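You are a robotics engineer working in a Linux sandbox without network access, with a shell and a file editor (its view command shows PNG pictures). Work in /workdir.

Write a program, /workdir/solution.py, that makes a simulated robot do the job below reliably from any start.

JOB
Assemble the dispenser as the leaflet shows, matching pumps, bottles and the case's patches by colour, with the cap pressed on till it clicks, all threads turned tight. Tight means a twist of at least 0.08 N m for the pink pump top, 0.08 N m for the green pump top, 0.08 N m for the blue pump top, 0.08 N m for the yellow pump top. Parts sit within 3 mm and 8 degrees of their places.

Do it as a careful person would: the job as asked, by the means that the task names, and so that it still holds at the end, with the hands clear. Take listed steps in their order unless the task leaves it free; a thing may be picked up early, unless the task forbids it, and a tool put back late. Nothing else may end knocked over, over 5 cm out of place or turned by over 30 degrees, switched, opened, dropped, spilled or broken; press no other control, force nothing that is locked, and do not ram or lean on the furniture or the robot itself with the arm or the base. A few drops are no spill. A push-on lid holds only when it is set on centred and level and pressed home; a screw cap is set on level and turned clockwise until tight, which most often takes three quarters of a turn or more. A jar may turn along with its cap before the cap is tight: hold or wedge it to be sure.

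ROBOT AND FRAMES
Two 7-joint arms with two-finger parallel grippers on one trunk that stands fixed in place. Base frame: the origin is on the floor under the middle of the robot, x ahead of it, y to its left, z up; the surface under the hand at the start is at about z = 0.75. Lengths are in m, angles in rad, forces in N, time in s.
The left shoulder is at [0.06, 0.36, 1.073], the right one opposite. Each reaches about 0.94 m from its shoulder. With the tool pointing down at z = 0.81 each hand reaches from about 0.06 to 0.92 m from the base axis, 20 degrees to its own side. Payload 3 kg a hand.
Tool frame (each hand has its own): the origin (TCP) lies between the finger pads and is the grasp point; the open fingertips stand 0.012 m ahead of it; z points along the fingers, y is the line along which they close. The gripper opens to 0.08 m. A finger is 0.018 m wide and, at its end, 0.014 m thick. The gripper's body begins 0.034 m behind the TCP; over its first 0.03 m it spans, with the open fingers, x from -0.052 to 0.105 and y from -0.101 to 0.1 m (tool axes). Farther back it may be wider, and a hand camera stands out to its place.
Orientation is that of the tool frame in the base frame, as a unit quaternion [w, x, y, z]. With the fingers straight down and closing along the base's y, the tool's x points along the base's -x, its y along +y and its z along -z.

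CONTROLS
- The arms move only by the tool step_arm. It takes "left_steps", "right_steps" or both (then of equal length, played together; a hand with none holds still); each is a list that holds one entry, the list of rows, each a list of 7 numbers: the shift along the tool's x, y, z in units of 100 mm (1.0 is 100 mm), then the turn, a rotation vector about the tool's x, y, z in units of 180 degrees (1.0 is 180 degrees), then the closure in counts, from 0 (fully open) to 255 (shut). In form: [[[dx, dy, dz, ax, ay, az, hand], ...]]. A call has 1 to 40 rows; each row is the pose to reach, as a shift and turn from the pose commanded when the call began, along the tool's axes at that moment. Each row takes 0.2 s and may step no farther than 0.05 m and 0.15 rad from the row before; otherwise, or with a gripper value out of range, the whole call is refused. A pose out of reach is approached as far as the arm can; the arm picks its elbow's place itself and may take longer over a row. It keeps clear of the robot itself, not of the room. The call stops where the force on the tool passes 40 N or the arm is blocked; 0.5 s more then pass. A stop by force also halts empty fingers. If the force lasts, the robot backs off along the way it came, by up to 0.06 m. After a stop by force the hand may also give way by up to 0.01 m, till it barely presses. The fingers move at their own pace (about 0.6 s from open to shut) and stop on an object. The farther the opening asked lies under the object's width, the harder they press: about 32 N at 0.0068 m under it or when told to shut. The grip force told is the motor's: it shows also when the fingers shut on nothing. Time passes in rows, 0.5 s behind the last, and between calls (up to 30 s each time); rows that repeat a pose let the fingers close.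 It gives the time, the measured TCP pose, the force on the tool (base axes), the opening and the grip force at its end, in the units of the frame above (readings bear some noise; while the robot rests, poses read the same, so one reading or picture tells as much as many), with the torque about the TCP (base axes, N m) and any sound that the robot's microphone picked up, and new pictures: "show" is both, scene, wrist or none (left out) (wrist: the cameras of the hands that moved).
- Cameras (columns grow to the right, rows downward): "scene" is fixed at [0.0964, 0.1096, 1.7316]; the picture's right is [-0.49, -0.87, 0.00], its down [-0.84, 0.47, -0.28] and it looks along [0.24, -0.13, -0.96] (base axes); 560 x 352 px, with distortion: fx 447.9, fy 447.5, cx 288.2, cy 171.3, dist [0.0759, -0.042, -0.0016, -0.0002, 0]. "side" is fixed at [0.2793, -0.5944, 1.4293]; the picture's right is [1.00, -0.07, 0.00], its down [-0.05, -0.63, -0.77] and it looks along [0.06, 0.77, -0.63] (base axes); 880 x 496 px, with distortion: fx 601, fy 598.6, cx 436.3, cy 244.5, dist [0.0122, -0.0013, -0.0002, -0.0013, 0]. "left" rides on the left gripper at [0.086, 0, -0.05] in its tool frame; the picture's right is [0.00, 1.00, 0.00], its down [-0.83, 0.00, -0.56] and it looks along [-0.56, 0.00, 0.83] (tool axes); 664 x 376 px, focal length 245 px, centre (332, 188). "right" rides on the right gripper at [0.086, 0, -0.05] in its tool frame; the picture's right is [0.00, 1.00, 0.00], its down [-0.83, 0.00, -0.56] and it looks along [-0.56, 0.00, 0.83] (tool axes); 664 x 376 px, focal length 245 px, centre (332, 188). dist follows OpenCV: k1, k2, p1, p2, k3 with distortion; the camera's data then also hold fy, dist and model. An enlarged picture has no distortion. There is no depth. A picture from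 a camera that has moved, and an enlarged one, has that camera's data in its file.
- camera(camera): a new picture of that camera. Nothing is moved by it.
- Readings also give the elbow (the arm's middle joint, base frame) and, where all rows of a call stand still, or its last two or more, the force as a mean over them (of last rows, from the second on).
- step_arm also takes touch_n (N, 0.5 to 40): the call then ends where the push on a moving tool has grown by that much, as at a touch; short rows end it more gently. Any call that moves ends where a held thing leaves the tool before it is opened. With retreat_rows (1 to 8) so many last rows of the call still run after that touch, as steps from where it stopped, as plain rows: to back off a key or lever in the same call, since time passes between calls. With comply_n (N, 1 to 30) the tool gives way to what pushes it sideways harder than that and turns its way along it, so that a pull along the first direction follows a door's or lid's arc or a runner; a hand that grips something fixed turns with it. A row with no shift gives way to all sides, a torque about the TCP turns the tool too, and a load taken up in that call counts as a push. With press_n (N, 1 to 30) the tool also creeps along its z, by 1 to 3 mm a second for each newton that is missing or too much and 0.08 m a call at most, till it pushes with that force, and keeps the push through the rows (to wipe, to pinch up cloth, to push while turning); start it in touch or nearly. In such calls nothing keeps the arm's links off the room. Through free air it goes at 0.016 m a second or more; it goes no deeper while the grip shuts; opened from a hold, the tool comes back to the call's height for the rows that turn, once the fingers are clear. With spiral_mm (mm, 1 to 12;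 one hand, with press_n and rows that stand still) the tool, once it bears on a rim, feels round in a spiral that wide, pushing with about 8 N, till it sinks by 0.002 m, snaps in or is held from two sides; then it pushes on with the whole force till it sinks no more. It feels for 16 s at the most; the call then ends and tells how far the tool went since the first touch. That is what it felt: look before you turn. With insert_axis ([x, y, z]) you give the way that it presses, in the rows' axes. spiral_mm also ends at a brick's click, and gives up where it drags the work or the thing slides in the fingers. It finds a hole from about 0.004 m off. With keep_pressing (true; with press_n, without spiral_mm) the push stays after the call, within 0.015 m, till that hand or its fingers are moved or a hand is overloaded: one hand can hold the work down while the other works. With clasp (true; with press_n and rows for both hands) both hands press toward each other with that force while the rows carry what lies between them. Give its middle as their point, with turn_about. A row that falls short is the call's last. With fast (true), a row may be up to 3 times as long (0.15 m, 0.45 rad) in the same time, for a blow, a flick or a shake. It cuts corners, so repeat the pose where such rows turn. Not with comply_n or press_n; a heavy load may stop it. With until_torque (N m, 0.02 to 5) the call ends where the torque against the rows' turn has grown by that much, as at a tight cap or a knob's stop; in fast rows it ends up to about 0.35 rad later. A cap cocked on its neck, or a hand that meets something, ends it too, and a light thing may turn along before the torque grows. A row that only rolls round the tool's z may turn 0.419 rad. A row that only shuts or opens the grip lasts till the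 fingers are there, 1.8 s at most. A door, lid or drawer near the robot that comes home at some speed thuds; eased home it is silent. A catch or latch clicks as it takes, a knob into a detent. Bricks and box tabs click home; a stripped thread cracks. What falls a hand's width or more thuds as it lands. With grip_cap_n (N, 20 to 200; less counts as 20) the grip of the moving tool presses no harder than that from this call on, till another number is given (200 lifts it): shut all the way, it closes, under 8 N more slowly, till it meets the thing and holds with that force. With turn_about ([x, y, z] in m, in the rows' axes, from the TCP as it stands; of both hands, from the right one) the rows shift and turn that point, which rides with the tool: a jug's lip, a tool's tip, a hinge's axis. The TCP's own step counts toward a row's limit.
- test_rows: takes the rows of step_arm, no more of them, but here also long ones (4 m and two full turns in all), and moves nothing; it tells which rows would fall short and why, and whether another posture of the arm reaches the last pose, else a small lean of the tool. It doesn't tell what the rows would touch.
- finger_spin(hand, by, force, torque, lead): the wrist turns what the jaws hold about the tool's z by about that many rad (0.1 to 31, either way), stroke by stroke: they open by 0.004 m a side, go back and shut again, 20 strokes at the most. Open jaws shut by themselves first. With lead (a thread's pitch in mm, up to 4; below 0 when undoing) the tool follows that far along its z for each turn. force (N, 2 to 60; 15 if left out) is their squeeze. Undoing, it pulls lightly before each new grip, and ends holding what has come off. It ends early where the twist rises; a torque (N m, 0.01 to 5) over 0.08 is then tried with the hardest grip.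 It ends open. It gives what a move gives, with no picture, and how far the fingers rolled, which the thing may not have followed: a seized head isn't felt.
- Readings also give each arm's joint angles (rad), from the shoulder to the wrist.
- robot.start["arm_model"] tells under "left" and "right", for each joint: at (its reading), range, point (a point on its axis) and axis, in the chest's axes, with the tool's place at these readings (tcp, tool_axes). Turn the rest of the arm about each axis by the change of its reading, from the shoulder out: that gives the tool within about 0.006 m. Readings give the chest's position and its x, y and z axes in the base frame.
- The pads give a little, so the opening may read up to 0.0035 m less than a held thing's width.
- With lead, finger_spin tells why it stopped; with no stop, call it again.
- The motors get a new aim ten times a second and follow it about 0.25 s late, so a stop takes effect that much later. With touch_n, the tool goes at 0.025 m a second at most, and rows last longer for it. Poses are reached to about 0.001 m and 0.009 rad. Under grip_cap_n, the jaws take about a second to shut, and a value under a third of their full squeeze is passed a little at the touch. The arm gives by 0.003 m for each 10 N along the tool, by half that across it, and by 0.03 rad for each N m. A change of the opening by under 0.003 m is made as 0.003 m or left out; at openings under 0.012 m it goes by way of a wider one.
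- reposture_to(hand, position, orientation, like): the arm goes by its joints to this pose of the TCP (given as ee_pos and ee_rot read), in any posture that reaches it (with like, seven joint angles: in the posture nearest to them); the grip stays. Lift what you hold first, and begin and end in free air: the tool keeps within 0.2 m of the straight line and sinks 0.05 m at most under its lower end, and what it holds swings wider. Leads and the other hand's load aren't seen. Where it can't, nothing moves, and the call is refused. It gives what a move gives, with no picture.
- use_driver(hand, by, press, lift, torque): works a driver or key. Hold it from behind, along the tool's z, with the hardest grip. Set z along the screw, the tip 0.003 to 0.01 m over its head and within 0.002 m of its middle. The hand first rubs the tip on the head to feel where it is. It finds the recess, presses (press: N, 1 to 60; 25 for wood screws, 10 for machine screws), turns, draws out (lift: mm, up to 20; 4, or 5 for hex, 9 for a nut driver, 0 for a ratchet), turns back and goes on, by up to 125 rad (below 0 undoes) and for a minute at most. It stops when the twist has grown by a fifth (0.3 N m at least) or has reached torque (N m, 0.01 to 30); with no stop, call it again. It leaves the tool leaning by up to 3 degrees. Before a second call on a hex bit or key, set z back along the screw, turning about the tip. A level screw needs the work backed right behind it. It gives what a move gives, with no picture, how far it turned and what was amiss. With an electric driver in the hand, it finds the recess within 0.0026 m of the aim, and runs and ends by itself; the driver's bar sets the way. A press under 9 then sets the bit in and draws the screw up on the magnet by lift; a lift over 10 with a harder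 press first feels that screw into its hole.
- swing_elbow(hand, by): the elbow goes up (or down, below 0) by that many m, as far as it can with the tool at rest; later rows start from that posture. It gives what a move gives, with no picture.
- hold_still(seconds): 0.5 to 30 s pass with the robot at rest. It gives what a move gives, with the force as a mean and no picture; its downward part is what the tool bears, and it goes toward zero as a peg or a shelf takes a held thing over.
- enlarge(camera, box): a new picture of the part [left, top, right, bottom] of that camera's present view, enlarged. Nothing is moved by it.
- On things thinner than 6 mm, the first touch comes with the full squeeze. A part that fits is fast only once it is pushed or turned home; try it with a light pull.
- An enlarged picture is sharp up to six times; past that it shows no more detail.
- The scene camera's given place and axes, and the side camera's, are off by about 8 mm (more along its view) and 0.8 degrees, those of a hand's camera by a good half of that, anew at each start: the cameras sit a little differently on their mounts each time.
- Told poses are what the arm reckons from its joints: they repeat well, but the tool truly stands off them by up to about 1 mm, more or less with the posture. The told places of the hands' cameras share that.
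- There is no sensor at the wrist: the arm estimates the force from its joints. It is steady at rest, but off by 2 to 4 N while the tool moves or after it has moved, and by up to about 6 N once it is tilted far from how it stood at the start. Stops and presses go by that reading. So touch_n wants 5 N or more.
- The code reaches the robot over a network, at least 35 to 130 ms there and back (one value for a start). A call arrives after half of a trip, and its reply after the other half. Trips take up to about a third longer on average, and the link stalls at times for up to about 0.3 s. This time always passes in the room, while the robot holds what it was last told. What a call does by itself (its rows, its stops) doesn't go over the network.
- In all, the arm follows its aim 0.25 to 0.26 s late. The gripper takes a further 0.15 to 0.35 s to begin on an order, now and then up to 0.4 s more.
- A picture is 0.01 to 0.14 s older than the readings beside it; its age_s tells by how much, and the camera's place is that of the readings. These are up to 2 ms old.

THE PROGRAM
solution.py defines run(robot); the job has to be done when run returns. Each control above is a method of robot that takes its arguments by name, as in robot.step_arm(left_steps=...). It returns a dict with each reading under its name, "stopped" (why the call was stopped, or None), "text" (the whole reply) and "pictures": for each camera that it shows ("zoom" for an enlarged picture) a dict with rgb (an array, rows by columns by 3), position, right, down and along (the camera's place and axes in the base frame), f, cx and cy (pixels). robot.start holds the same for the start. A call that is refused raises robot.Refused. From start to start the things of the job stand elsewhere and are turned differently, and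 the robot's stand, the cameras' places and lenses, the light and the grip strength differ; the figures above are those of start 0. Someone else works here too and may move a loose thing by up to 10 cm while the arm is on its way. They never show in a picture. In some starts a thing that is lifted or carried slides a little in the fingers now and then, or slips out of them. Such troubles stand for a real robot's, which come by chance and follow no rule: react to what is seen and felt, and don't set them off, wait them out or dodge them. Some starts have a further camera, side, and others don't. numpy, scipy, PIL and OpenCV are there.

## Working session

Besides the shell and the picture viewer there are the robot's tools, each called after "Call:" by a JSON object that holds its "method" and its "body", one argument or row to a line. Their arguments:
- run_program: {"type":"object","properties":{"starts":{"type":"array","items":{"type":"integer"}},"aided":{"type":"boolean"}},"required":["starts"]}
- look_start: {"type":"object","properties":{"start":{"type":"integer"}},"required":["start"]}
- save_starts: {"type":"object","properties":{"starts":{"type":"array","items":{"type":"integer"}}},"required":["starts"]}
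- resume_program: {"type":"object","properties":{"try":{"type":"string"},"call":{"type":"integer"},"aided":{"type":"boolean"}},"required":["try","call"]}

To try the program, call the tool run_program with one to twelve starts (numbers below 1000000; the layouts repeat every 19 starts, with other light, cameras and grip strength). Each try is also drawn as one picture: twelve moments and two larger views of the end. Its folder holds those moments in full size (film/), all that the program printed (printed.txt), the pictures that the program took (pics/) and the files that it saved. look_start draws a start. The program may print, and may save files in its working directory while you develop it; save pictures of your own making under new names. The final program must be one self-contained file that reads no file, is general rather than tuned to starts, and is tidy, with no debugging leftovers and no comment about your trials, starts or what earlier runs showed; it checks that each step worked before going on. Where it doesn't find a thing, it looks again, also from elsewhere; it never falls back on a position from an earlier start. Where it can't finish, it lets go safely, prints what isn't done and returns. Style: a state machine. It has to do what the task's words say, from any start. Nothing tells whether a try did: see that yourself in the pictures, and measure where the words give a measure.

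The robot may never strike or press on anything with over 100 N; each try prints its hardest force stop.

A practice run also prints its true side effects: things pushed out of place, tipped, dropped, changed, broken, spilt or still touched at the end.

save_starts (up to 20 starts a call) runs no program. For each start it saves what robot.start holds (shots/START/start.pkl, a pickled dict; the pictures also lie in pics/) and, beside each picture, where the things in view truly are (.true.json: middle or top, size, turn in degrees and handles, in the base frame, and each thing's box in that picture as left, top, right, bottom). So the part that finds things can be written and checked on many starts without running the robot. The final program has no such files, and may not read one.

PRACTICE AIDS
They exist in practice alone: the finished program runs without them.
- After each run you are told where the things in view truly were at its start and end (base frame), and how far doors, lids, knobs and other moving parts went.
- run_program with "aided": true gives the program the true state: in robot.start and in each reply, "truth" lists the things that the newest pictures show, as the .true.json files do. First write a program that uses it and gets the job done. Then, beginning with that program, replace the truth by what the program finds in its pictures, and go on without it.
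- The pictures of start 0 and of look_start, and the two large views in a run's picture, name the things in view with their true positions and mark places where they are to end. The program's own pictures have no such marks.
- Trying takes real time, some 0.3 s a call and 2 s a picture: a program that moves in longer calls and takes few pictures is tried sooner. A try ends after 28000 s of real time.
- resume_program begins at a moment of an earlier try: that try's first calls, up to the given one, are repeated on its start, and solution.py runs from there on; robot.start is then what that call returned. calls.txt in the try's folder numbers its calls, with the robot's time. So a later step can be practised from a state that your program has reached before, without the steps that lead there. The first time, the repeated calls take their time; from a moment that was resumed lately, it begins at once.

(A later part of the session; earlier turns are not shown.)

```bash
cd /workdir; cat dev/s4.py
```

```text
# ---------------------------------------------------------------------------- the arms

class Setback(Exception):
    """A step did not work out."""


class Arm:
    """One arm with its hand and camera."""

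    OPEN = 0.08
    UPPER_ARM, FOREARM, FOREARM_DIP = 0.3266, 0.3928, 12.1 * DEG
    HAND_LENGTH, HAND_OFFSET = 0.207, 0.088         # from the wrist to the tool, along and across it
    ROLL_RANGE = 2.68                               # either way from the middle of the last joint's range

    def __init__(self, robot, name):
        self.robot, self.name, self.lens = robot, name, Lens()
        side = 1 if name == "left" else -1
        self.shoulder = np.array([0.06, 0.36 * side, 1.073])
        self.roll_middle = -45 * DEG * side
        self.rest = Pose([0.36, 0.36 * side, 1.42], pointing_down())
        self.reading, self.correction, self.asked_opening, self.heard = robot.start, Pose(), self.OPEN, []

    def call(self, control, **arguments):
        reply = getattr(self.robot, control)(**arguments)
        if self.name + "_ee_pos" in reply:
            self.reading = reply
        if reply.get("heard"):
            self.heard.append(str(reply["heard"]))
        return reply

    @property
    def told(self):
        w, x, y, z = self.reading[self.name + "_ee_rot"]
        return Pose(self.reading[self.name + "_ee_pos"], Rotation.from_quat([x, y, z, w]).as_matrix())

    @property
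    def pose(self):
        """The tool's pose, in agreement with the camera's place in the latest picture."""
        return self.told @ self.correction

    @property
    def opening(self):
        return self.reading[self.name + "_grip_width"]

    def yaw(self, pose):
        """The tool's yaw, counted on through the wrist's range."""
        middle = heading(pose.pos - self.shoulder) + self.roll_middle
        return middle + wrap(heading(pose.rot[:, 1]) - 90 * DEG - middle)

    def posture(self, pose):
        """With the elbow up and the tool at that pose: the wrist's place, and the angles by which
        the forearm twists, the wrist bends and the hand rolls."""
        offset = unit((pose.pos - self.shoulder) * [1, 1, 0])
        for _ in range(4):
            offset = unit(offset - (offset @ pose.axis) * pose.axis)
            wrist = pose.pos - self.HAND_LENGTH * pose.axis - self.HAND_OFFSET * offset
            out = wrist - self.shoulder
            reach, outward = np.linalg.norm(out), unit(out * [1, 1, 0])
            cosine = (self.FOREARM ** 2 + reach ** 2 - self.UPPER_ARM ** 2) / (2 * self.FOREARM * reach)
            slope = np.arcsin(out[2] / reach) - np.arccos(np.clip(cosine, -1, 1)) - self.FOREARM_DIP
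            offset = forearm = outward * np.cos(slope) + Z * np.sin(slope)
        hinge = unit(np.cross(forearm, pose.axis))
        twist = np.arccos(np.clip(hinge[1] * outward[0] - hinge[0] * outward[1], -1, 1))
        roll = np.arctan2(hinge @ pose.rot[:, 0], hinge @ pose.rot[:, 1])
        return wrist, twist, np.arccos(np.clip(forearm @ pose.axis, -1, 1)), -roll

    def bulk(self, pose):
        """Points on the hand's body and under the wrist, with the tool at that pose."""
        return np.vstack([pose.apply(HAND_POINTS), self.posture(pose)[0] + block((-60, 0, 60), (-60, 0, 60), [-60])])

    def strain(self, pose):
        """A cost for how awkward the tool's pose is; infinite where it is out of reach."""
        if pose.axis[2] > -np.cos(54 * DEG) or abs(pose.rot[2, 1]) > 0.4:
            return np.inf
        wrist, twist, bend, roll = self.posture(pose)
        reach, yaw = np.linalg.norm(wrist - self.shoulder), self.yaw(pose)
        plain_roll = yaw - heading(pose.pos - self.shoulder)
        roll = plain_roll + wrap(roll - plain_roll)
        if not (0.23 < reach < 0.712 and twist < 1.9 and bend > 0.28
                and max(abs(roll - self.roll_middle), abs(plain_roll - self.roll_middle)) < self.ROLL_RANGE):
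            return np.inf
        return (40 * max(0, reach - 0.67) + 20 * max(0, 0.27 - reach) + 4 * max(0, 0.5 - bend)
                + 0.1 * abs(yaw) + 0.7 * twist)

    def path(self, start, end, step=0.04, angle=0.13):
        """Poses on the straight way to the end, turning the way round that the wrist can."""
        first, last = self.yaw(start), self.yaw(end)
        lean = turn(-Z * first) @ start.rot
        bend = turn_vector(turn(-Z * last) @ end.rot @ lean.T)
        count = np.ceil(max(np.linalg.norm(end.pos - start.pos) / step,
                            (abs(last - first) + np.linalg.norm(bend)) / angle, 1e-6))
        return [Pose(start.pos + (end.pos - start.pos) * t,
                     turn(Z * (first + (last - first) * t)) @ turn(bend * t) @ lean)
                for t in np.arange(1, count + 1) / count]

    def rows(self, poses):
        """The poses as rows; their turns count on past half a turn."""
        here, rows, last = self.pose.inverse(), [], np.zeros(3)
        for local in (here @ pose for pose in poses):
            short = turn_vector(local.rot)
            last = min(short, short - 2 * np.pi * unit(short), key=lambda way: np.linalg.norm(way - last))
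            rows.append([*map(float, local.pos * 10), *map(float, last / np.pi), self.closure])
        return rows

    def play(self, rows, **options):
        return self.call("step_arm", **{self.name + "_steps": [rows]}, **options)["stopped"]

    def follow(self, poses, **options):
        """Go through the poses, one row each.  Returns why it stopped early, or None."""
        while poses:
            rows = list(itertools.takewhile(lambda row: np.linalg.norm(row[3:6]) < 0.9, self.rows(poses[:40])))
            stopped = self.play(rows, **options)
            if stopped:
                return stopped
            poses = poses[len(rows):]
        return None

    def go(self, *targets, step=0.04, tolerance=8 * MM):
        """Move in straight lines through free air, pausing at each target."""
        poses = []
        for start, end in zip((self.pose, *targets), targets):
            poses += self.path(start, end, step) + [end]
        stopped = self.follow(poses)
        if stopped:
            raise Setback(f"the {self.name} arm was stopped: {stopped}")
        if np.linalg.norm(self.pose.pos - targets[-1].pos) > tolerance:
            raise Setback(f"the {self.name} arm fell short")

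    def settle(self, target, tolerance):
        """Go to the target and correct what remains across the table, as far as the arm can."""
        self.go(target, step=0.02)
        for _ in range(3):
            miss = self.pose.pos - target.pos
            if np.linalg.norm(miss[:2]) < tolerance:
                break
            self.go(target.shifted(0.3 * miss))

    def feel(self, target, force=6, step=4 * MM):
        """Move slowly till the target or a touch."""
        return self.follow(self.path(self.pose, target, step), touch_n=force)

    def lower(self, target, slack):
        """Feel the way to the target; a first touch may be a false one.  Did it get that near?"""
        for force in (6, 8):
            self.feel(target, force)
            if self.pose.pos[2] - target.pos[2] < slack:
                return True
        return False

    def reaches(self, *targets):
        """Would the arm get through these poses, from where it is?"""
        poses = []
        for start, end in zip((self.pose, *targets), targets):
            poses += self.path(start, end, 0.4, 0.8)
        reply = self.call("test_rows", **{self.name + "_steps": [self.rows(poses[:40])]})
        return not reply.get(self.name + " hand would fall short")

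    @property
    def closure(self):
        return int(np.clip(round(255 * (1 - self.asked_opening / self.OPEN)), 0, 255))

    def open_to(self, opening):
        self.asked_opening = opening
        self.play([[0, 0, 0, 0, 0, 0, self.closure]])

    def look(self, points=None, share=1.0):
        """A picture of that share of the camera's field or, given points, of the part that shows them."""
        middle = PICTURE_SIZE / 2
        if points is not None:
            local = (self.pose @ CAMERA @ self.lens.error).inverse().apply(points)
            pixels = np.clip(local[:, :2] / np.maximum(local[:, 2:], MM) * FOCAL + middle, 0, PICTURE_SIZE)
            low, high = pixels.min(axis=0) - 10, pixels.max(axis=0) + 10
            middle, share = (low + high) / 2, max(((high - low) / PICTURE_SIZE).max(), 0.2)
        if share > 0.9:
            picture = self.call("camera", camera=self.name)["pictures"][self.name]
        else:
            half = PICTURE_SIZE / 2 * share
            middle = np.clip(middle, half, PICTURE_SIZE - half)
            box = [int(round(value)) for value in (*(middle - half), *(middle + half))]
            picture = self.call("enlarge", camera=self.name, box=box)["pictures"]["zoom"]
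        view = View(picture, self.lens, self.opening)
        self.correction = self.told.inverse() @ view.tool
        return view

    @staticmethod
    def viewpoint(point, yaw, pitch, height):
        """The tool's pose, at that height, from which the camera looks straight at the point."""
        rot = pointing_down(yaw * DEG, pitch * DEG)
        along, offset = rot @ CAMERA.axis, rot @ CAMERA.pos
        return Pose(point + along * (height + offset[2] - point[2]) / along[2] - offset, rot)


# ---------------------------------------------------------------------- grasps and goals

Grasp = namedtuple("Grasp", "cost tool width opening")      # tool: its pose in the thing's frame


def grasp_at(height, yaw, pitch, width, opening, cost=0.0, aside=0.0):
    """A grasp on the thing's axis, or that far aside of it toward the camera; in mm and degrees."""
    place = Z * height - turn(Z * yaw * DEG) @ X * aside
    return Grasp(cost + abs(pitch) / 30, Pose(place * MM, pointing_down(yaw * DEG, pitch * DEG)),
                 width * MM, opening * MM)


def release_opening(grasp):
    return min(round(grasp.width + 8 * MM, 3), Arm.OPEN)


def finger_reach(pitch):
    """How far the fingertips' corners reach under the grasp point, in mm."""
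    return 11 * np.cos(pitch * DEG) + 9 * np.sin(abs(pitch) * DEG)


def collar_grasps(collar_height):
    """Grasps on the collar of an upright pump whose lower edge is at that height."""
    askew = {15: 0.6, 30: 0.3, 60: 0.3, 75: 0.6} if collar_height else {}      # a bottle's side would glare
    return [grasp_at(collar_height / MM + 3.2 + finger_reach(pitch), yaw, pitch, 19, 36,
                     abs(aside) / 10 + askew.get(yaw % 90, 0), aside)
            for yaw in range(0, 360, 15) for pitch in (0, 15, 30, 45, 52, -15, -30)
            for aside in ((0, 5, -5) if collar_height and abs(pitch) < 20 else (0,))]


def body_grasps(pitches):
    return [grasp_at(68, yaw, pitch, 22.6, opening, cost) for yaw in range(0, 360, 90)
            for pitch in pitches for opening, cost in ((40, 0), (31, 0.3))]


def neck_grasps():
    return [grasp_at(92.5, yaw, 0, 14.4, 28, 1.0) for yaw in range(0, 360, 15)]


def screwing_grasp(yaw):
    return grasp_at(PUMP_LOOSE / MM + 14, yaw, 0, 19, 32)


def cap_grasps():
    return [grasp_at(54, yaw, pitch, 57.8, opening, cost + abs(pitch) / 8) for yaw in range(0, 360, 90)
            for pitch in (0, 12, -12) for opening, cost in ((80, 0), (70, 0.5))]


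def raising_grasps(height, width, opening):
    """Slanting grasps on a lying thing, with which the hand can also hold it upright."""
    return [grasp_at(height, 0, -pitch, width, opening, aside=max(0, finger_reach(90 - pitch) + 3.5 - width / 2))
            for pitch in (40, 45, 49, 53)]


def shifting_grasps(heights, width, opening):
    """Grasps from straight above on a lying thing."""
    return [grasp_at(height, yaw, pitch, width, opening, aside=side * max(0, 14.5 - width / 2))
            for height in heights for yaw, pitch, side in ((0, -90, 1), (180, 90, -1))]


def dragging_grasps(heights, thickness):
    """Shut fingertips set on top of a lying thing."""
    return [Grasp(0.0, Pose([-thickness / 2 - 11.5 * MM, 0, height * MM], lying(0).T @ pointing_down(yaw * DEG)), 0.0, 0.0)
            for height in heights for yaw in range(0, 360, 30)]


class Goal:
    """A place for a thing, in a host's frame or, with no host, in the base frame.

    looks: the heights above the place at which the hand stops to look and correct.
    slack: how far short of the place the thing may stop and still count as in."""

    def __init__(self, place, host=None, looks=(0.02,), slack=4 * MM, cost=0.0):
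        self.place, self.host, self.looks, self.slack, self.cost = place, host, looks, slack, cost

    @property
    def pose(self):
        if self.host is None:
            return self.place
        pose = self.host.pose @ self.place
        return upright(pose.pos, pose.yaw)

    @property
    def mouth(self):
        """Points round the part of the host that takes the thing."""
        points = self.host.points
        return points[np.linalg.norm((points - self.pose.pos)[:, :2], axis=1) < 0.075]


class Planner:
    """Chooses a grasp and a goal for a thing, such that the hand is clear and the arm at ease."""

    FINGER_COSTS = (np.inf, 1.5, 0.5, 0.1, 0)       # by the number of margins kept
    HAND_COSTS = (np.inf, np.inf, 2.5, 0.7, 0)

    def __init__(self, table, thing):
        self.thing, self.relief = thing, Relief(table, without=thing)

    def cost(self, arm, tool, opening):
        cost = arm.strain(tool)
        if cost < np.inf:
            cost += self.FINGER_COSTS[self.relief.level(tool.apply(finger_points(opening)))]
        if cost < np.inf:
            cost += self.HAND_COSTS[self.relief.level(arm.bulk(tool))]
        return cost

    def goal_cost(self, arm, grasp, goal):
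        tool = goal.pose @ grasp.tool
        cost = goal.cost + self.cost(arm, tool, release_opening(grasp))
        if cost < np.inf and goal.host is not None:
            eye, mouth = tool.apply(CAMERA.pos) + Z * goal.looks[-1], goal.pose.pos + Z * goal.looks[-1]
            cost += 1.0 * (self.relief.lift(eye + (mouth - eye) * np.linspace(0, 0.8, 15)[:, None], 0) > 0)
        return cost

    def choices(self, arm, grasps, goals):
        """The few best (cost, grasp, goal), the best first."""
        picks = [(grasp.cost + (0 if self.thing.held else self.cost(arm, self.thing.pose @ grasp.tool, grasp.opening)),
                  grasp) for grasp in grasps]
        pairs = [(cost + goal.cost + arm.strain(goal.pose @ grasp.tool), cost, grasp, goal)
                 for cost, grasp in picks if cost < np.inf for goal in goals]
        best = []
        for least, cost, grasp, goal in sorted(pairs, key=lambda pair: pair[0]):
            if least == np.inf or (len(best) == 8 and least > best[-1][0]):
                break
            cost += self.goal_cost(arm, grasp, goal)
            if cost < np.inf:
                best = sorted(best + [(cost, grasp, goal)], key=lambda choice: choice[0])[:8]
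        return best
```

```bash
cd /workdir; cat dev/s5.py
```

```text
# ----------------------------------------------------------------------------- the job

class Job:
    """The state machine.  Each state is a method that returns the next state, or None at the end.

    prepare -> survey -> decide, and from decide, step by step:
        approach -> grip -> carry -> insert [-> press] -> release -> check -> decide
        approach -> drag -> decide
        approach -> screw -> decide
        change_arms -> decide
        finish
    A setback in any state leads to recover -> survey.  A load that won't go in goes by
    put_back to where it came from.  When a step has failed too often, the job ends in give_up."""

    PATIENCE = 7                    # setbacks for one step
    MOST_MOVES = 12                 # moves for one step
    MOST_SETBACKS, MOST_STATES = 20, 400        # for the whole job
    HOVER = 0.07
    CRUISE = TABLE + 0.125          # the hand and its load cross the table above this height
    TIGHT_TWIST = 0.15
    # where the camera looks, along the board (m), and the tool's yaw and pitch (degrees)
    VIEWPOINTS = [(0.03, 0, 20), (-0.05, 45, 5), (-0.15, 0, -15), (-0.29, 0, 15), (-0.11, -55, 15), (0.0, -100, 0)]
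    # what is added to the aim, in turn, when a thing catches on the rim of its place
    NUDGES = np.array([(0, 0), (0, 0), (1, 0), (-1, 0), (0, 1), (0, -1), (2, 0), (-2, 0)]) * 1.1 * MM

    def __init__(self, robot):
        self.refused = robot.Refused
        self.arm, self.spare = Arm(robot, "left"), Arm(robot, "right")
        self.table = Table()
        self.step = "look over the table"
        self.thing = self.grasp = self.goal = None
        self.action = None              # the state that follows the approach
        self.way_back = None            # the goal that is the place where the load came from
        self.seat = None                # the load's place in the hand, as last known for sure
        self.fumbles = 0                # setbacks since the load was taken
        self.balked = set()             # steps and arms for which no plan was within reach
        self.screwed, self.clicked = Counter(), False
        self.setbacks, self.moves, self.surveys = Counter(), Counter(), 0

    def run(self):
        state = self.prepare
        for count in itertools.count():
            if count == self.MOST_STATES or sum(self.setbacks.values()) >= self.MOST_SETBACKS:
                state = self.give_up
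            try:
                state = state()
            except (Setback, self.refused) as setback:
                print(f"Setback ({self.step}): {setback}")
                self.setbacks[self.step] += 1
                state = self.recover if self.load or not self.exhausted else self.give_up
            if state is None:
                return

    # -- what is known

    @property
    def load(self):
        return self.thing if self.thing is not None and self.thing.held else None

    @property
    def capping(self):
        return self.thing is self.table.cap and self.goal.host is self.table.case

    @property
    def exhausted(self):
        return self.setbacks[self.step] >= self.PATIENCE or self.moves[self.step] >= self.MOST_MOVES

    def in_case(self, colour):
        return self.table.bottles[colour].host is self.table.case

    def undone(self):
        steps = []
        for colour in COLOURS:
            if colour not in self.table.tight:
                steps.append(f"the {colour} pump is not screwed tight")
            if not self.in_case(colour):
                steps.append(f"the {colour} bottle is not in the case")
        return steps + ([] if self.clicked else ["the cap is not pressed on"])

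    # -- states that look and think

    def prepare(self):
        """Both hands rise, and the spare one goes out of the way."""
        self.arm.go(self.arm.pose.shifted(Z * 0.1))
        self.spare.go(self.spare.pose.shifted(Z * 0.1), self.spare.rest)
        return self.survey

    def survey(self):
        """Look over the table from several places, other ones each time, and find everything."""
        arm, table = self.arm, self.table
        wander = np.random.default_rng(self.surveys).uniform(-1, 1, 4) * min(self.surveys, 2)
        self.surveys += 1
        views = []
        if table.board.pose is None:
            for x, y in ((0.36, 0.15), (0.55, 0.05)):
                arm.go(Pose([x + 0.04 * wander[0], y + 0.1 * wander[1], 1.18], pointing_down(0, 15 * DEG)))
                views.append(self.overview())
            table.find(table.board, views)
            if table.board.pose is None:
                raise Setback("the board is not to be seen")
        for along, yaw, pitch in self.VIEWPOINTS:
            point = table.board.pose.pos + [0.02 + 0.02 * wander[0], along + 0.03 * wander[1], 0.04]
            pose = arm.viewpoint(point, yaw + 12 * wander[2], pitch + 4 * wander[3], self.survey_height())
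            if arm.strain(pose) < np.inf:
                arm.go(pose, tolerance=np.inf)
                views += [self.overview(), self.overview(0.5)]
        if not arm.lens.calibrated:
            points = calibrate(arm.lens, views)
            table.leaflet = table.leaflet or Leaflet.among(points, views)
        table.update(views)
        if not arm.lens.calibrated:
            raise Setback("the pictures are too poor to measure by")
        if table.board.pose is None:
            raise Setback("the board is not to be seen")
        return self.decide

    def decide(self):
        """Choose the next step, and how to do it."""
        table = self.table
        if not self.undone():
            return self.finish
        if self.load:
            state = self.plan(self.load) if self.fumbles < 2 and not self.exhausted else None
            return state or (self.put_back if self.fumbles < 4 else self.let_go)
        if self.exhausted:
            return self.give_up
        for colour, bottle in table.bottles.items():
            if colour not in table.tight and bottle.pose is not None and not table.in_socket(bottle):
                state = self.plan(bottle)
                if state:
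                    return state
        colour = next((colour for colour in COLOURS if not self.in_case(colour)), None)
        if colour is None:
            state = self.plan(table.cap)
        elif colour in table.tight or not table.in_socket(table.bottles[colour]):
            state = self.plan(table.bottles[colour])
        elif colour in table.pumps:
            state = self.plan(table.pumps[colour])
        else:
            state = self.plan_screwing(table.bottles[colour])
        if state is None:
            raise Setback(f"there is no way to get at the {self.thing.name}")
        return state

    def change_arms(self):
        self.moves[self.step] += 1
        self.rise()
        self.arm.go(self.arm.rest)
        self.arm, self.spare = self.spare, self.arm
        self.arm.go(Pose([0.36, 0.2 * np.sign(self.arm.shoulder[1]), 1.18], pointing_down()))
        return self.decide if self.arm.lens.calibrated else self.survey

    # -- planning

    def plan(self, thing):
        """Choose arm, grasp and goal for moving the thing on.  Returns the state to begin with, or None."""
        table = self.table
        for_case = thing is table.cap or table.is_dispenser(thing)
        self.step, self.thing = f"move the {thing.name}" + " to the case" * for_case, thing
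        for needed in [thing] + [table.home(thing)[0]] * (for_case or table.is_pump(thing)):
            if needed.pose is None:
                raise Setback(f"the {needed.name} is not to be seen")
        planner = Planner(table, thing)
        for arm in [self.arm] if thing.held else sorted((self.arm, self.spare), key=lambda arm: arm.name):
            for grasps, goals in self.ways(thing, planner, arm):
                if thing.held:
                    grasps = [self.grasp._replace(tool=thing.place.inverse())]
                choices = planner.choices(arm, grasps, goals)
                if arm is not self.arm:
                    if choices and (self.step, arm.name) not in self.balked:
                        return self.change_arms
                    continue
                skip = max(0, self.setbacks[self.step] - 1)
                for _, self.grasp, self.goal in choices[skip:] + choices[:skip]:
                    ends = [self.tool_at(self.goal.looks[0]), self.tool_at(0)]
                    if not thing.held:
                        ends = [self.grasp_pose(self.HOVER), self.grasp_pose(0), self.grasp_pose(0.11)] + ends
                    if arm.reaches(*ends):
                        self.moves[self.step] += 1
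                        self.action = self.grip if self.grasp.width else self.drag
                        return self.carry if thing.held else self.approach
            if arm is self.arm:
                self.balked.add((self.step, arm.name))
        return None

    def plan_screwing(self, bottle):
        """Choose a grasp on the pump's collar from which the hand has room to turn."""
        self.step, self.thing, self.action = f"screw the {bottle.colour} pump tight", bottle, self.screw
        planner = Planner(self.table, bottle)

        def cost(arm, yaw):
            return sum(planner.cost(arm, bottle.pose @ screwing_grasp(yaw + swing).tool, 0.032)
                       for swing in range(-90, 11, 20))

        for arm in (self.arm, self.spare):
            least, yaw = min((cost(arm, yaw), yaw) for yaw in range(0, 360, 15))
            if least < np.inf:
                self.grasp = screwing_grasp(yaw)
                return self.approach if arm is self.arm else self.change_arms
        return None

    def ways(self, thing, planner, arm):
        """Lists of grasps and goals that bring the thing on, the most direct ones first."""
        table = self.table
        host, place = table.home(thing)
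        if thing is table.cap:
            upright_grasps, hold = cap_grasps(), (50, 57.8, 80)
            goals = [Goal(upright(place, yaw), host, (70 * MM, 14 * MM), 4 * MM) for yaw in QUARTERS]
        elif table.is_pump(thing):
            upright_grasps, hold = collar_grasps(0), (10, 19, 36)
            front = (table.case.pose or host.pose).yaw - host.pose.yaw
            goals = [Goal(upright(place, yaw + THREAD_TURN), host, (84 * MM, 30 * MM), 2.5 * MM,
                          0.15 * abs(wrap(yaw - front))) for yaw in QUARTERS]
        elif table.is_dispenser(thing):
            upright_grasps, hold = collar_grasps(PUMP_TIGHT), (88, 19, 36)
            goals = [Goal(upright(place, yaw), host, (118 * MM, 62 * MM), 8 * MM, 4.0 * bool(yaw))
                     for yaw in QUARTERS]
        else:
            bare = thing.colour in table.pumps
            upright_grasps = body_grasps((0, 20, 35, -20)) + neck_grasps() if bare else body_grasps([45])
            hold, goals = (66, 22.6, 38), self.socket_goals(thing, planner)
        if thing.stands and not thing.held:
            yield upright_grasps, goals
            return
        yield raising_grasps(*hold), goals
        spots = planner.relief.free_spots(0.06, thing.middle, 40)[::2]
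        if not table.is_pump(thing):
            yield raising_grasps(*hold), [Goal(upright(spot, yaw), cost=np.linalg.norm(spot - thing.middle))
                                          for spot in spots for yaw in np.arange(0, 360, 30) * DEG]
        goals = []
        for spot, way in itertools.product(spots, np.arange(0, 360, 45) * DEG):
            rot = lying(way)
            place = Pose(spot + Z * thing.shape.points[:, 0].max() - rot @ thing.shape.middle, rot)
            cost = min(planner.cost(arm, place @ grasp.tool, grasp.opening) for grasp in raising_grasps(*hold))
            goals.append(Goal(place, cost=3 * cost))
        heights = [hold[0]] if hold[1] < 20 else [45, 25, 12, 66]
        yield shifting_grasps(heights, *hold[1:]), goals
        if not thing.held:
            grasps = raising_grasps(*hold) + shifting_grasps(heights, *hold[1:])
            yield dragging_grasps(heights[:3], hold[1] * MM), self.drag_goals(thing, planner, arm, grasps)

    def drag_goals(self, thing, planner, arm, grasps):
        """Places to which a lying thing can slide freely, and where one of the grasps has room."""
        core = thing.pose.apply(block((-4, 4), (-8, 8), np.linspace(*thing.shape.middle[2] / MM + [-40, 40], 9)))
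        goals = []
        for length, way in itertools.product((0.04, 0.07, 0.1), np.arange(0, 360, 15) * DEG):
            shift = turn(Z * way) @ X * length
            rubs = sum(planner.relief.blocked(core + shift * share) for share in np.arange(0.005, length, 0.005) / length)
            place = thing.pose.shifted(shift)
            cost = min(planner.cost(arm, place @ grasp.tool, grasp.opening) + grasp.cost for grasp in grasps)
            goals.append(Goal(place, cost=cost + 10 * rubs + 10 * length))
        return goals

    def socket_goals(self, bottle, planner):
        board = self.table.board
        goals = []
        for socket in SOCKETS:
            mouth = board.pose.apply(socket + block((-11, 0, 11), (-11, 0, 11), [19]))
            if planner.relief.lift(mouth, 0) < 0:
                goals += [Goal(upright(socket, yaw), board, (45 * MM, 18 * MM), 6 * MM,
                               np.linalg.norm(mouth[4] - bottle.middle)) for yaw in QUARTERS]
        return goals

    # -- states that move a thing

    def approach(self):
        """Bring the open hand over the thing, and see exactly where the thing is."""
        self.arm.asked_opening = self.grasp.opening
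        self.travel(self.grasp_pose(self.HOVER))
        views = []
        for height in (self.HOVER, 0.03):
            self.arm.go(self.grasp_pose(height), step=0.02)
            views.append(self.arm.look(self.thing.points))
            if not self.table.confirm(self.thing, views):
                raise Setback(f"the {self.thing.name} is not where it was")
        return self.action

    def drag(self):
        """Slide a lying thing to where there is room to take it, with the fingertips on top of it."""
        arm, thing = self.arm, self.thing
        arm.lower(self.grasp_pose(-5 * MM), 8 * MM)
        if abs(arm.pose.pos[2] - self.grasp_pose(0).pos[2]) > 4 * MM:
            raise Setback(f"the fingertips are not on the {thing.name}")
        shift = (self.goal.pose.pos - thing.pose.pos) * [1, 1, 0]
        arm.follow([arm.pose] * 3 + arm.path(arm.pose, arm.pose.shifted(shift), 5 * MM), press_n=7)
        thing.put(thing.pose.shifted(shift))
        arm.go(arm.pose.shifted(Z * 0.1), step=0.02)
        views = [arm.look(), arm.look(thing.points)]
        self.table.find(thing, views)
        return self.decide

    def grip(self):
        arm, thing = self.arm, self.thing
        self.descend()
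        arm.open_to(0)
        if abs(arm.opening - self.grasp.width) > 3 * MM:
            raise Setback(f"the fingers missed the {thing.name}")
        place = arm.pose.inverse() @ thing.pose
        self.seat = place.shifted(-Y * place.apply(self.grasp.tool.pos[2] * Z)[1])
        if self.table.in_socket(thing):
            self.way_back = Goal(self.table.board.pose.inverse() @ thing.pose, self.table.board, (45 * MM, 18 * MM))
        else:
            self.way_back = Goal(thing.pose, looks=(84 * MM, 30 * MM) if self.table.is_pump(thing) else (20 * MM,))
        self.fumbles = 0
        self.balked.clear()
        thing.put(self.seat, arm)
        thing.handled = True
        arm.heard.clear()
        return self.carry

    def carry(self):
        """Lift the thing, see how it sits in the fingers and take it to above its goal."""
        pose = self.arm.pose
        self.arm.go(pose.shifted(Z * max(0.02, self.clear_height([pose]) - pose.pos[2])), step=0.015)
        self.sight_load(self.arm.look(self.thing.points))
        self.travel(self.tool_at(self.goal.looks[0]))
        return self.insert

    def insert(self):
        """Lower the thing into its place, looking and correcting on the way."""
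        arm, goal = self.arm, self.goal
        for nudge in self.NUDGES if len(goal.looks) > 1 else self.NUDGES[:1]:
            nudge = turn(Z * arm.yaw(arm.pose)) @ [*nudge, 0]
            for upper, lower in zip(goal.looks, goal.looks[1:]):
                self.aim(upper)
                if not arm.lower(self.tool_at(lower), 3 * MM):
                    raise Setback(f"the {self.thing.name} was stopped on its way down")
            self.aim(goal.looks[-1], nudge)
            arm.lower(self.tool_at(-4 * MM).shifted(nudge), goal.slack + 4 * MM)
            self.check_hold()
            if self.thing.pose.pos[2] - goal.pose.pos[2] < goal.slack:
                return self.press if self.capping else self.release
            arm.go(self.tool_at(goal.looks[0]).shifted(nudge), step=0.012)
        raise Setback(f"the {self.thing.name} does not go into its place")

    def press(self):
        """Push the cap home."""
        for force in (18, 30):
            self.arm.feel(self.arm.pose.shifted(-Z * 16 * MM), force, MM)
            self.clicked = any("snap" in sound or "click" in sound for sound in self.arm.heard)
            if self.clicked:
                return self.release
        raise Setback("the cap does not click")

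    def release(self):
        self.arm.open_to(release_opening(self.grasp))
        self.thing.put(self.goal.pose)
        self.arm.go(self.arm.pose.shifted(Z * self.HOVER), step=0.015)
        return self.check

    def check(self):
        """See that the thing has stayed where it was put."""
        if not self.table.confirm(self.thing, [self.arm.look(self.thing.points)], 2) and not self.clicked:
            raise Setback(f"the {self.thing.name} is not where it was put")
        self.table.note_arrivals()
        return self.decide

    def screw(self):
        """Turn the pump on the bottle in the socket till it is tight."""
        arm, bottle = self.arm, self.thing
        self.descend()
        reply = arm.call("finger_spin", hand=arm.name, by=12, force=20, torque=self.TIGHT_TWIST,
                         lead=THREAD_PITCH / MM)
        self.screwed[bottle.colour] += abs(reply["fingers rolled"])
        arm.go(arm.pose.shifted(Z * 0.04), step=0.015)
        if "twist" not in (reply["stopped"] or ""):
            raise Setback("the pump has not come tight")
        self.table.tight.add(bottle.colour)
        bottle.shape = dispenser_shape(bottle.colour, PUMP_TIGHT)
        return self.decide

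    # -- states that end a step or the job

    def recover(self):
        """Get clear of the things, keeping hold of a load."""
        self.fumbles += 1
        if self.load and not self.holds():
            self.load.put(None)
        if not self.load and self.grasp:
            self.arm.open_to(self.grasp.opening)
        self.rise()
        return self.survey

    def put_back(self):
        """Take the load back to where it came from."""
        self.goal = self.way_back
        return self.carry

    def let_go(self):
        """Lower the load till it touches a free part of the table, and open the fingers."""
        arm, thing = self.arm, self.thing
        spots = Relief(self.table).free_spots(0.05, thing.middle, 30)
        low = np.array([*thing.middle[:2], thing.points[:, 2].min()])
        targets = [arm.pose.shifted(spot - low) for spot in spots]
        target = next((pose for pose in targets if arm.strain(pose) < np.inf), arm.pose.shifted(Z * (TABLE - low[2])))
        self.travel(target.shifted(Z * self.HOVER))
        arm.lower(target.shifted(-Z * 4 * MM), 8 * MM)
        arm.open_to(release_opening(self.grasp))
        thing.put(thing.pose)
        return self.recover

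    def give_up(self):
        try:
            if self.load and self.holds():
                self.let_go()
            self.rise()
        except (Setback, self.refused) as setback:
            print(f"The hand could not get clear: {setback}")
        print("Not done: " + "; ".join(self.undone()) + ".")

    def finish(self):
        self.arm.go(self.arm.pose.shifted(Z * 0.1))
        print("The dispenser is assembled.")

    # -- moves and looks that the states share

    def grasp_pose(self, height):
        """The tool's pose that high above the grasp."""
        pose = self.thing.pose
        return (pose @ self.grasp.tool).shifted((pose.axis if self.thing.stands else Z) * height)

    def tool_at(self, height):
        """The tool's pose that holds the thing that high above its goal."""
        tool = self.thing.place.inverse() if self.thing.held else self.grasp.tool
        return (self.goal.pose @ tool).shifted(Z * height)

    def survey_height(self):
        return 1.16 if self.load else 1.06

    def rise(self):
        """Go straight up, well over everything."""
        pose = self.arm.pose
        self.arm.go(pose.shifted(Z * max(0, self.survey_height() - pose.pos[2])), step=0.02, tolerance=np.inf)

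    def overview(self, share=1.0):
        """A picture of that share of the camera's field, with the load blanked."""
        return self.arm.look(share=share).blocked(self.load.pieces if self.load else [])

    def clear_height(self, poses, least=TABLE):
        """The height at which the tool passes these poses clear of everything, and above that level."""
        relief = Relief(self.table)
        points = finger_points(round(max(self.arm.opening, self.arm.asked_opening), 3))
        if self.load:
            points = np.vstack([points, self.load.place.apply(surface_points(self.load.shape.points, 0.01))])
        heights = []
        for pose in poses:
            everything = np.vstack([pose.apply(points), self.arm.bulk(pose)])
            heights.append(pose.pos[2] + max(relief.lift(everything), least - everything[:, 2].min()))
        return max(heights)

    def travel(self, target):
        """Go to the target: up, across and down."""
        start = self.arm.pose
        far = np.linalg.norm((target.pos - start.pos)[:2]) > 0.02
        height = self.clear_height([start] + self.arm.path(start, target, 0.01, 0.06), self.CRUISE if far else TABLE)
        up, over = (pose.shifted(Z * max(0, height - pose.pos[2])) for pose in (start, target))
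        self.arm.go(up, over)
        if over.pos[2] > target.pos[2]:
            self.arm.go(target, step=0.02)

    def descend(self):
        """Bring the open fingers down round the thing."""
        self.arm.go(self.grasp_pose(0.02), step=0.02)
        if not self.arm.lower(self.grasp_pose(0), 2 * MM):
            raise Setback("the hand was stopped on its way down")

    def holds(self):
        return abs(self.arm.opening - self.grasp.width) < 4 * MM

    def check_hold(self):
        if not self.holds():
            raise Setback(f"the {self.thing.name} has slipped out")

    def sight_load(self, view):
        """Measure how the thing sits in the fingers: about as it did, unless it has plainly slid."""
        self.check_hold()
        thing, tool = self.thing, self.arm.pose
        guess = tool @ self.seat
        across = unit(np.cross(tool.rot[:, 1], guess.axis))
        axes = np.c_[across, np.cross(guess.axis, across), guess.axis]
        roll = 0 if self.table.is_pump(thing) else 1.5 if self.grasp.width < 20 * MM else 0.5
        aside = 0.5 if thing is self.table.cap else 3      # the clear cap's inner edges would fake such a slide
        (near, near_quality), (far, far_quality) = (
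            fit(thing.shape, guess, [view], spread, self.table.opaque(), tool.pos, axes)
            for spread in ((0.5, 0.3, 0.3, 0.5, 0.8, roll), (aside, 0.5, 4, 0.7, 6, 3 * roll)))
        if far_quality > max(near_quality + 0.12, 0.5):
            self.seat = tool.inverse() @ far
            near = far
        thing.put(tool.inverse() @ near, self.arm)

    def aim(self, height, nudge=0):
        """Look at the load and its goal together, and bring the load right above the goal."""
        goal, thing = self.goal, self.thing
        view = self.arm.look(np.vstack([thing.points] + ([goal.mouth] if goal.host else [])))
        if not (self.capping and height < goal.looks[0]):       # there the case's edges would pass for the cap's
            self.sight_load(view)
        if goal.host is not None and not self.table.confirm(goal.host, [view], 2, [thing]):
            raise Setback(f"the {goal.host.name} is not where it was")
        self.arm.settle(self.tool_at(height).shifted(nudge), 0.5 * MM)


def run(robot):
    Job(robot).run()
```

```bash
cd /workdir; cat dev/tail.py dev/plan.py dev/build.sh dev/ed.py dev/replay.py dev/pv.py
```

```text
# ======================= DEV TAIL (not part of the final program) =======================
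import pickle, time, os
np.set_printoptions(precision=4, suppress=True, linewidth=200)
class _Rec:
    def __init__(s, robot):
        s._r = robot; s.Refused = robot.Refused; s.start = robot.start; s.truth = {}; s.n = 0; s.t = 0
        s.live = getattr(robot, 'replay', False) is not True; s.note('start', {}, robot.start)
    def dump(s, x):
        if s.live:
            with open('log.pkl', 'ab') as f: pickle.dump(x, f)
    def note(s, name, kw, r):
        for t in r.get('truth') or []: s.truth[t['name']] = t
        s.t = r.get('time_s', s.t); s.last = r
        if r.get('heard') and s.n: print('      HEARD', r['heard'], 'call', s.n)
        e = dict(r); e['pictures'] = {k: {a: b for a, b in v.items() if a != 'rgb'} for k, v in r.get('pictures', {}).items()}
        s.dump((name, kw, e))
    def __getattr__(s, name):
        def call(**kw):
            s.n += 1
            if s.live and time.time() - _D['t0'] > 2600: raise SystemError('WATCHDOG')
            try: r = getattr(s._r, name)(**kw)
            except s.Refused as x:
                s.dump((name, kw, str(x))); raise
            s.note(name, kw, r); return r
        return call
_D = {}
def _err(thing, pose):
    rec = _D['rec']; n = thing.name
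    key = {'board': 'bottle board', 'rack': 'pump rack', 'case': 'dispenser case', 'cap': 'dispenser cap'}.get(n) or n.replace('bottle', 'travel bottle').replace('pump', 'pump top')
    t = rec.truth.get(key)
    if pose is None: return 'none'
    s = '%s y%.0f t%.1f' % (pose.pos.round(4), pose.yaw / DEG, pose.tilt / DEG)
    if t is None: return s
    dz = {'bottle': 0.0445, 'pump': -0.0185, 'case': 0.03, 'cap': 0.0345, 'board': 0.013, 'rack': 0.044}[n.split()[-1]]
    e = (pose.apply(Z * dz) - t['centre']) / MM
    per = 360 if n.split()[-1] in ('pump', 'case', 'board', 'rack') else 90
    return s + ' ERR %s yaw %.0f tilt %s' % (e.round(1), wrap(pose.yaw / DEG - t['yaw'] - 90, per), t.get('tilt'))
def _wrap(cls, name, after):
    f = getattr(cls, name)
    @functools.wraps(f)
    def g(*a, **k):
        r = f(*a, **k); after(r, *a, **k); return r
    setattr(cls, name, g)
def _state(name):
    f = getattr(Job, name)
    def g(job):
        rec = _D['rec']
        print('[%d t=%.0f r=%.0f] %s: %s' % (rec.n, rec.t, time.time() - _D['t0'], name, job.step), flush=True)
        if name in ('approach',) or (name == 'carry' and job.thing.held):
            g_ = job.grasp; a = job.arm
            if name == 'approach': p = job.grasp_pose(0); print('    grasp', g_.tool.pos, 'yaw %.0f lean %.0f w %.3f' % (a.yaw(p) / DEG, 180 - p.tilt / DEG, g_.width))
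            else: p = job.tool_at(0); print('    goal', job.goal.pose.pos, 'yaw %.0f lean %.0f w %.4f' % (a.yaw(p) / DEG, 180 - p.tilt / DEG, a.opening))
        r = f(job)
        if name == 'survey':
            for t in job.table.all_things(): print('    ', t.name, _err(t, t.pose))
        return r
    setattr(Job, name, g)
for _n in ('prepare survey decide change_arms approach drag grip carry insert press release check screw recover put_back let_go give_up finish').split():
    if hasattr(Job, _n): _state(_n)
_fit = fit
def fit(shape, guess, views, spread, others=(), pivot=None, axes=None):
    r = _fit(shape, guess, views, spread, others, pivot, axes); _D['q'] = r[1]
    _D['qq'] = _D.get('qq', [])[-1:] + [round(r[1], 2)]
    if 'hook' in _D: _D['hook'](shape, guess, views, spread, others, r, pivot, axes)
    return r
def _m(r, table, thing, guess, views, *a, **k):
    if len(views) <= 3: print('    measure', thing.name, 'q %.2f' % r[1], 'moved', ((r[0].pos - guess.pos) / MM).round(1), _err(thing, r[0]))
_wrap(Table, 'measure', _m)
_wrap(Job, 'sight_load', lambda r, job, *a: print('    load q', *_D['qq'], 'in hand', (job.thing.place.pos / MM).round(1), _err(job.thing, job.thing.pose)))
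_wrap(Arm, 'settle', lambda r, arm, target, *a: print('    settle miss', ((arm.pose.pos - target.pos) / MM).round(1)))
_wrap(Arm, 'feel', lambda r, arm, target, *a, **k: print('    feel', bool(r), 'left', ((arm.pose.pos - target.pos) / MM).round(1), arm.reading[arm.name + '_wrist_force']))
_wrap(Arm, 'reaches', lambda r, *a: r or print('    not reachable', str(_D['rec'].last.get(a[0].name + ' hand would fall short'))[:200]))
_wrap(Arm, 'call', lambda r, arm, control, **k: control == 'finger_spin' and print('    spin', r['stopped'], r.get('fingers rolled'), r.get('strokes'), arm.pose.pos))
_run = run
_print = print; _brief = []
def print(*a, **k):
    line = ' '.join(map(str, a))
    if not _D['rec'].live: return _print(line)
    with open('trace.txt', 'a') as f: f.write(line + '\n')
    if not line.startswith(('[', '  ')) or 'HEARD' in line: _print('[%d]' % _D['rec'].n, line[:150])
def run(robot):
    _D['t0'] = time.time(); _D['rec'] = _Rec(robot)
    _run(_D['rec'])
    if _D['rec'].live:
        print('END calls %d t=%.0f r=%.0f' % (_D['rec'].n, _D['rec'].t, time.time() - _D['t0']))
import sys,os; exec(open('/workdir/dev/vz.py').read())
for _f in ('s4','s5'): exec(compile(open(f'/workdir/dev/{_f}.py').read(),_f+'.py','exec'))
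class Fake:
    class Refused(Exception): pass
    start={}
def get_table(s):
    f=f'/tmp/tab{s}.pkl'
    if os.path.exists(f) and not os.environ.get('FRESH'): return pickle.load(open(f,'rb'))
    L=load(f'009_start{s}'); lens=Lens(); t0=time.time()
    ov=[View(p,lens,0.08) for e,p in pics(L,'over')]; V=[View(p,lens,0.08) for tag in('cal','calz') for e,p in pics(L,tag)]
    table=Table(); table.find(table.board,ov); pts=calibrate(lens,ov+V); table.leaflet=Leaflet.among(pts,ov+V); table.update(ov+V)
    T=truth(s); out=[]
    for th in table.all_things():
        key={'board': 'bottle board', 'rack': 'pump rack', 'case': 'dispenser case', 'cap': 'dispenser cap'}.get(th.name) or th.name.replace('bottle', 'travel bottle').replace('pump', 'pump top')
        dz = {'bottle': 0.0445, 'pump': -0.0185, 'case': 0.03, 'cap': 0.0345, 'board': 0.013, 'rack': 0.044}[th.name.split()[-1]]
        out.append(th.name+(' NONE' if th.pose is None else ' ?' if key not in T else ' %.1f'%np.linalg.norm((th.pose.apply(Z*dz)-T[key]['centre'])/MM)))
    print('start',s,'cpu %.0f'%(time.time()-t0),', '.join(out))
    pickle.dump(table,open(f,'wb')); return table
if __name__=='__main__':
  for s in map(int,sys.argv[1:]):
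    job=Job(Fake()); job.table=table=get_table(s); Arm.reaches=lambda *a:True
    for k in range(30):
        t0=time.time()
        try: st=job.decide()
        except Setback as e: print('   SETBACK',job.step,e); break
        if st==job.finish: break
        if st==job.change_arms: job.arm,job.spare=job.spare,job.arm; print('   change arms'); continue
        th,a=job.thing,job.arm
        if job.action==job.screw: table.tight.add(th.colour); th.shape=dispenser_shape(th.colour,PUMP_TIGHT); continue
        pl=Planner(table,th); p,q=job.grasp_pose(0),job.tool_at(0)
        print('   %-36s'%job.step,'grasp',(job.grasp.tool.pos/MM).round(0),'open %.0f'%(job.grasp.opening/MM),'yaw %.0f lean %.0f'%(a.yaw(p)/DEG,180-p.tilt/DEG),'-> yaw %.0f lean %.0f'%(a.yaw(q)/DEG,180-q.tilt/DEG),job.goal.host.name if job.goal.host else job.goal.pose.pos,'cost %.1f %.1f %.1f'%(job.grasp.cost,pl.cost(a,p,job.grasp.opening),pl.goal_cost(a,job.grasp,job.goal)),'cpu %.1f'%(time.time()-t0))
        g=job.goal
        th.put(g.pose); table.note_arrivals()
        if th is table.cap and g.host: job.clicked=True
#!/bin/bash
cd /workdir
if [ "$1" = final ]; then cat dev/s[1-5].py > solution.py; else cat dev/s[1-5].py dev/tail.py > solution.py; fi
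python3 -c "import ast;ast.parse(open('solution.py').read())" && wc -l solution.py
def sub(f,a,b,n=1):
    f='/workdir/dev/'+f+'.py'; s=open(f).read(); assert s.count(a)>=1,(f,a); assert n==0 or s.count(a)==1,('many',a); open(f,'w').write(s.replace(a,b))
def between(f,a,b,new):
    f='/workdir/dev/'+f+'.py'; s=open(f).read(); i=s.index(a); j=s.index(b,i+1) if b else len(s); open(f,'w').write(s[:i]+new+s[j:])
"""python: R=Replay('014_start0'); R.run(until=110) -> R.fits (call, shape, guess, views, spread, others, result)"""
import sys,pickle,cv2,numpy as np,copy,io,contextlib
sys.path.insert(0,'/workdir'); from m import mont
class Stop(BaseException): pass
def entries(run):
    out=[]
    with open(f'/workdir/runs/{run}/log.pkl','rb') as f:
        while True:
            try: out.append(pickle.load(f))
            except Exception: return out
def pictures(run,L):
    import glob
    fs=[f for f in sorted(glob.glob(f'/workdir/runs/{run}/pics/*.png'),key=lambda f:int(f.split('/')[-1].split('_')[0])) if not f.split('/')[-1].startswith('000_')]
    calls=[i for i,(n,k,e) in enumerate(L) if i and not isinstance(e,str) and e['pictures']]
    return dict(zip(calls,fs))
class Robot:
    replay=True
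    class Refused(Exception): pass
    def __init__(s,run,until): s.L=entries(run); s.P=pictures(run,s.L); s.start=s.L[0][2]; s.n=0; s.until=until
    def __getattr__(s,name):
        if name.startswith('__'): raise AttributeError(name)
        def call(**kw):
            s.n+=1
            if s.n>s.until or s.n>=len(s.L): raise Stop()
            n,k,e=s.L[s.n]
            if {n,name}!={'camera','enlarge'} and n!=name: print('DIVERGED at',s.n,n,name,file=sys.stderr); raise Stop()
            if isinstance(e,str): raise s.Refused(e)
            e=dict(e)
            if e['pictures']:
                p=dict(list(e['pictures'].values())[0],rgb=cv2.imread(s.P[s.n])[...,::-1].copy()); e['pictures']={k:p for k in('left','right','zoom')}
            return e
        return call
def replay(run,until=10**6,src=None,quiet=True,hook=None):
    import types
    mod=types.ModuleType('sol'); sys.modules['sol']=mod; G=mod.__dict__
    exec(compile(open(src or f'/workdir/runs/{run}/solution.py').read(),'solution.py','exec'),G)
    fits=[]; rb=Robot(run,until)
    def h(shape,guess,views,spread,others,r,pivot=None,axes=None):
        if len(views)<=3:
            rec=G['_D']['rec']; oth=[]
            for o in others: t=G['Thing'](o.name,o.shape); t.put(o.pose); oth.append(t)
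            name=[t.name for t in G['_D']['job'].table.all_things() if t.shape is shape]
            fits.append(dict(call=rb.n,name=name[0] if name else '?',shape=shape,guess=guess,views=list(views),spread=spread,others=oth,pose=r[0],q=r[1],truth=dict(rec.truth),pivot=pivot,axes=axes))
    G['_D']['hook']=hook or h
    init=G['Job'].__init__
    def i2(job,r): init(job,r); G['_D']['job']=job
    G['Job'].__init__=i2
    with contextlib.redirect_stdout(io.StringIO() if quiet else sys.stdout):
        try: G['run'](rb)
        except Stop: pass
    return G,fits
def draw(G,view,items,others=(),crop=380,gain=1.4):
    im=np.clip(view.rgb[...,::-1]*gain,0,255).astype(np.uint8)
    P=[px for shape,pose in items for m,pts,px,n in G['visible_edges'](shape,pose,view,others)]
    P=np.vstack(P) if P else np.array([[332.,188]])
    c=(P.min(0)+P.max(0))/2; h=(P.max(0)-P.min(0)).max()/2*1.15+6; k=crop/2/h; o=c-h
    im=cv2.warpAffine(im,np.array([[k,0,-o[0]*k],[0,k,-o[1]*k]]),(crop,crop),flags=cv2.INTER_CUBIC)
    for p in ((P-o)*k).round().astype(int): cv2.circle(im,tuple(map(int,p)),1,(0,0,255),-1)
    return im
def sheet(G,fits,out='/workdir/v1.png',cols=4,crop=380):
    mont([draw(G,f['views'][-1],[(f['shape'],f['pose'])],f['others'],crop) for f in fits],cols,out,1,['%d %s q%.2f'%(f['call'],f['name'],f['q']) for f in fits])
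"""views of a run from pics/ + calls.txt"""
exec(open('/workdir/dev/vz.py').read())
import glob,json,re
class Run:
    def __init__(s,run):
        s.run=run; d=f'/workdir/runs/{run}'
        fs=[f for f in sorted(glob.glob(d+'/pics/*.png'),key=lambda f:int(f.split('/')[-1].split('_')[0])) if not f.split('/')[-1].startswith('000_')]
        calls=[int(l.split()[0]) for l in open(d+'/calls.txt') if l.split()[-1] in('camera','enlarge')]
        s.f=dict(zip(calls,fs)); s.calls=calls; s.lens=Lens(); c=f'/tmp/lens_{run}.pkl'
        if os.path.exists(c): s.lens.__dict__=pickle.load(open(c,'rb'))
        else:
            calibrate(s.lens,[s.view(k,0.08) for k in calls if k<=24]); pickle.dump(s.lens.__dict__,open(c,'wb'))
    def pic(s,k):
        p=json.load(open(s.f[k][:-3]+'json')); p['rgb']=cv2.imread(s.f[k])[...,::-1].copy(); return p
    def view(s,k,opening): return View(s.pic(k),s.lens,opening)
    def between(s,a,b): return [k for k in s.calls if a<=k<=b]
import os
```

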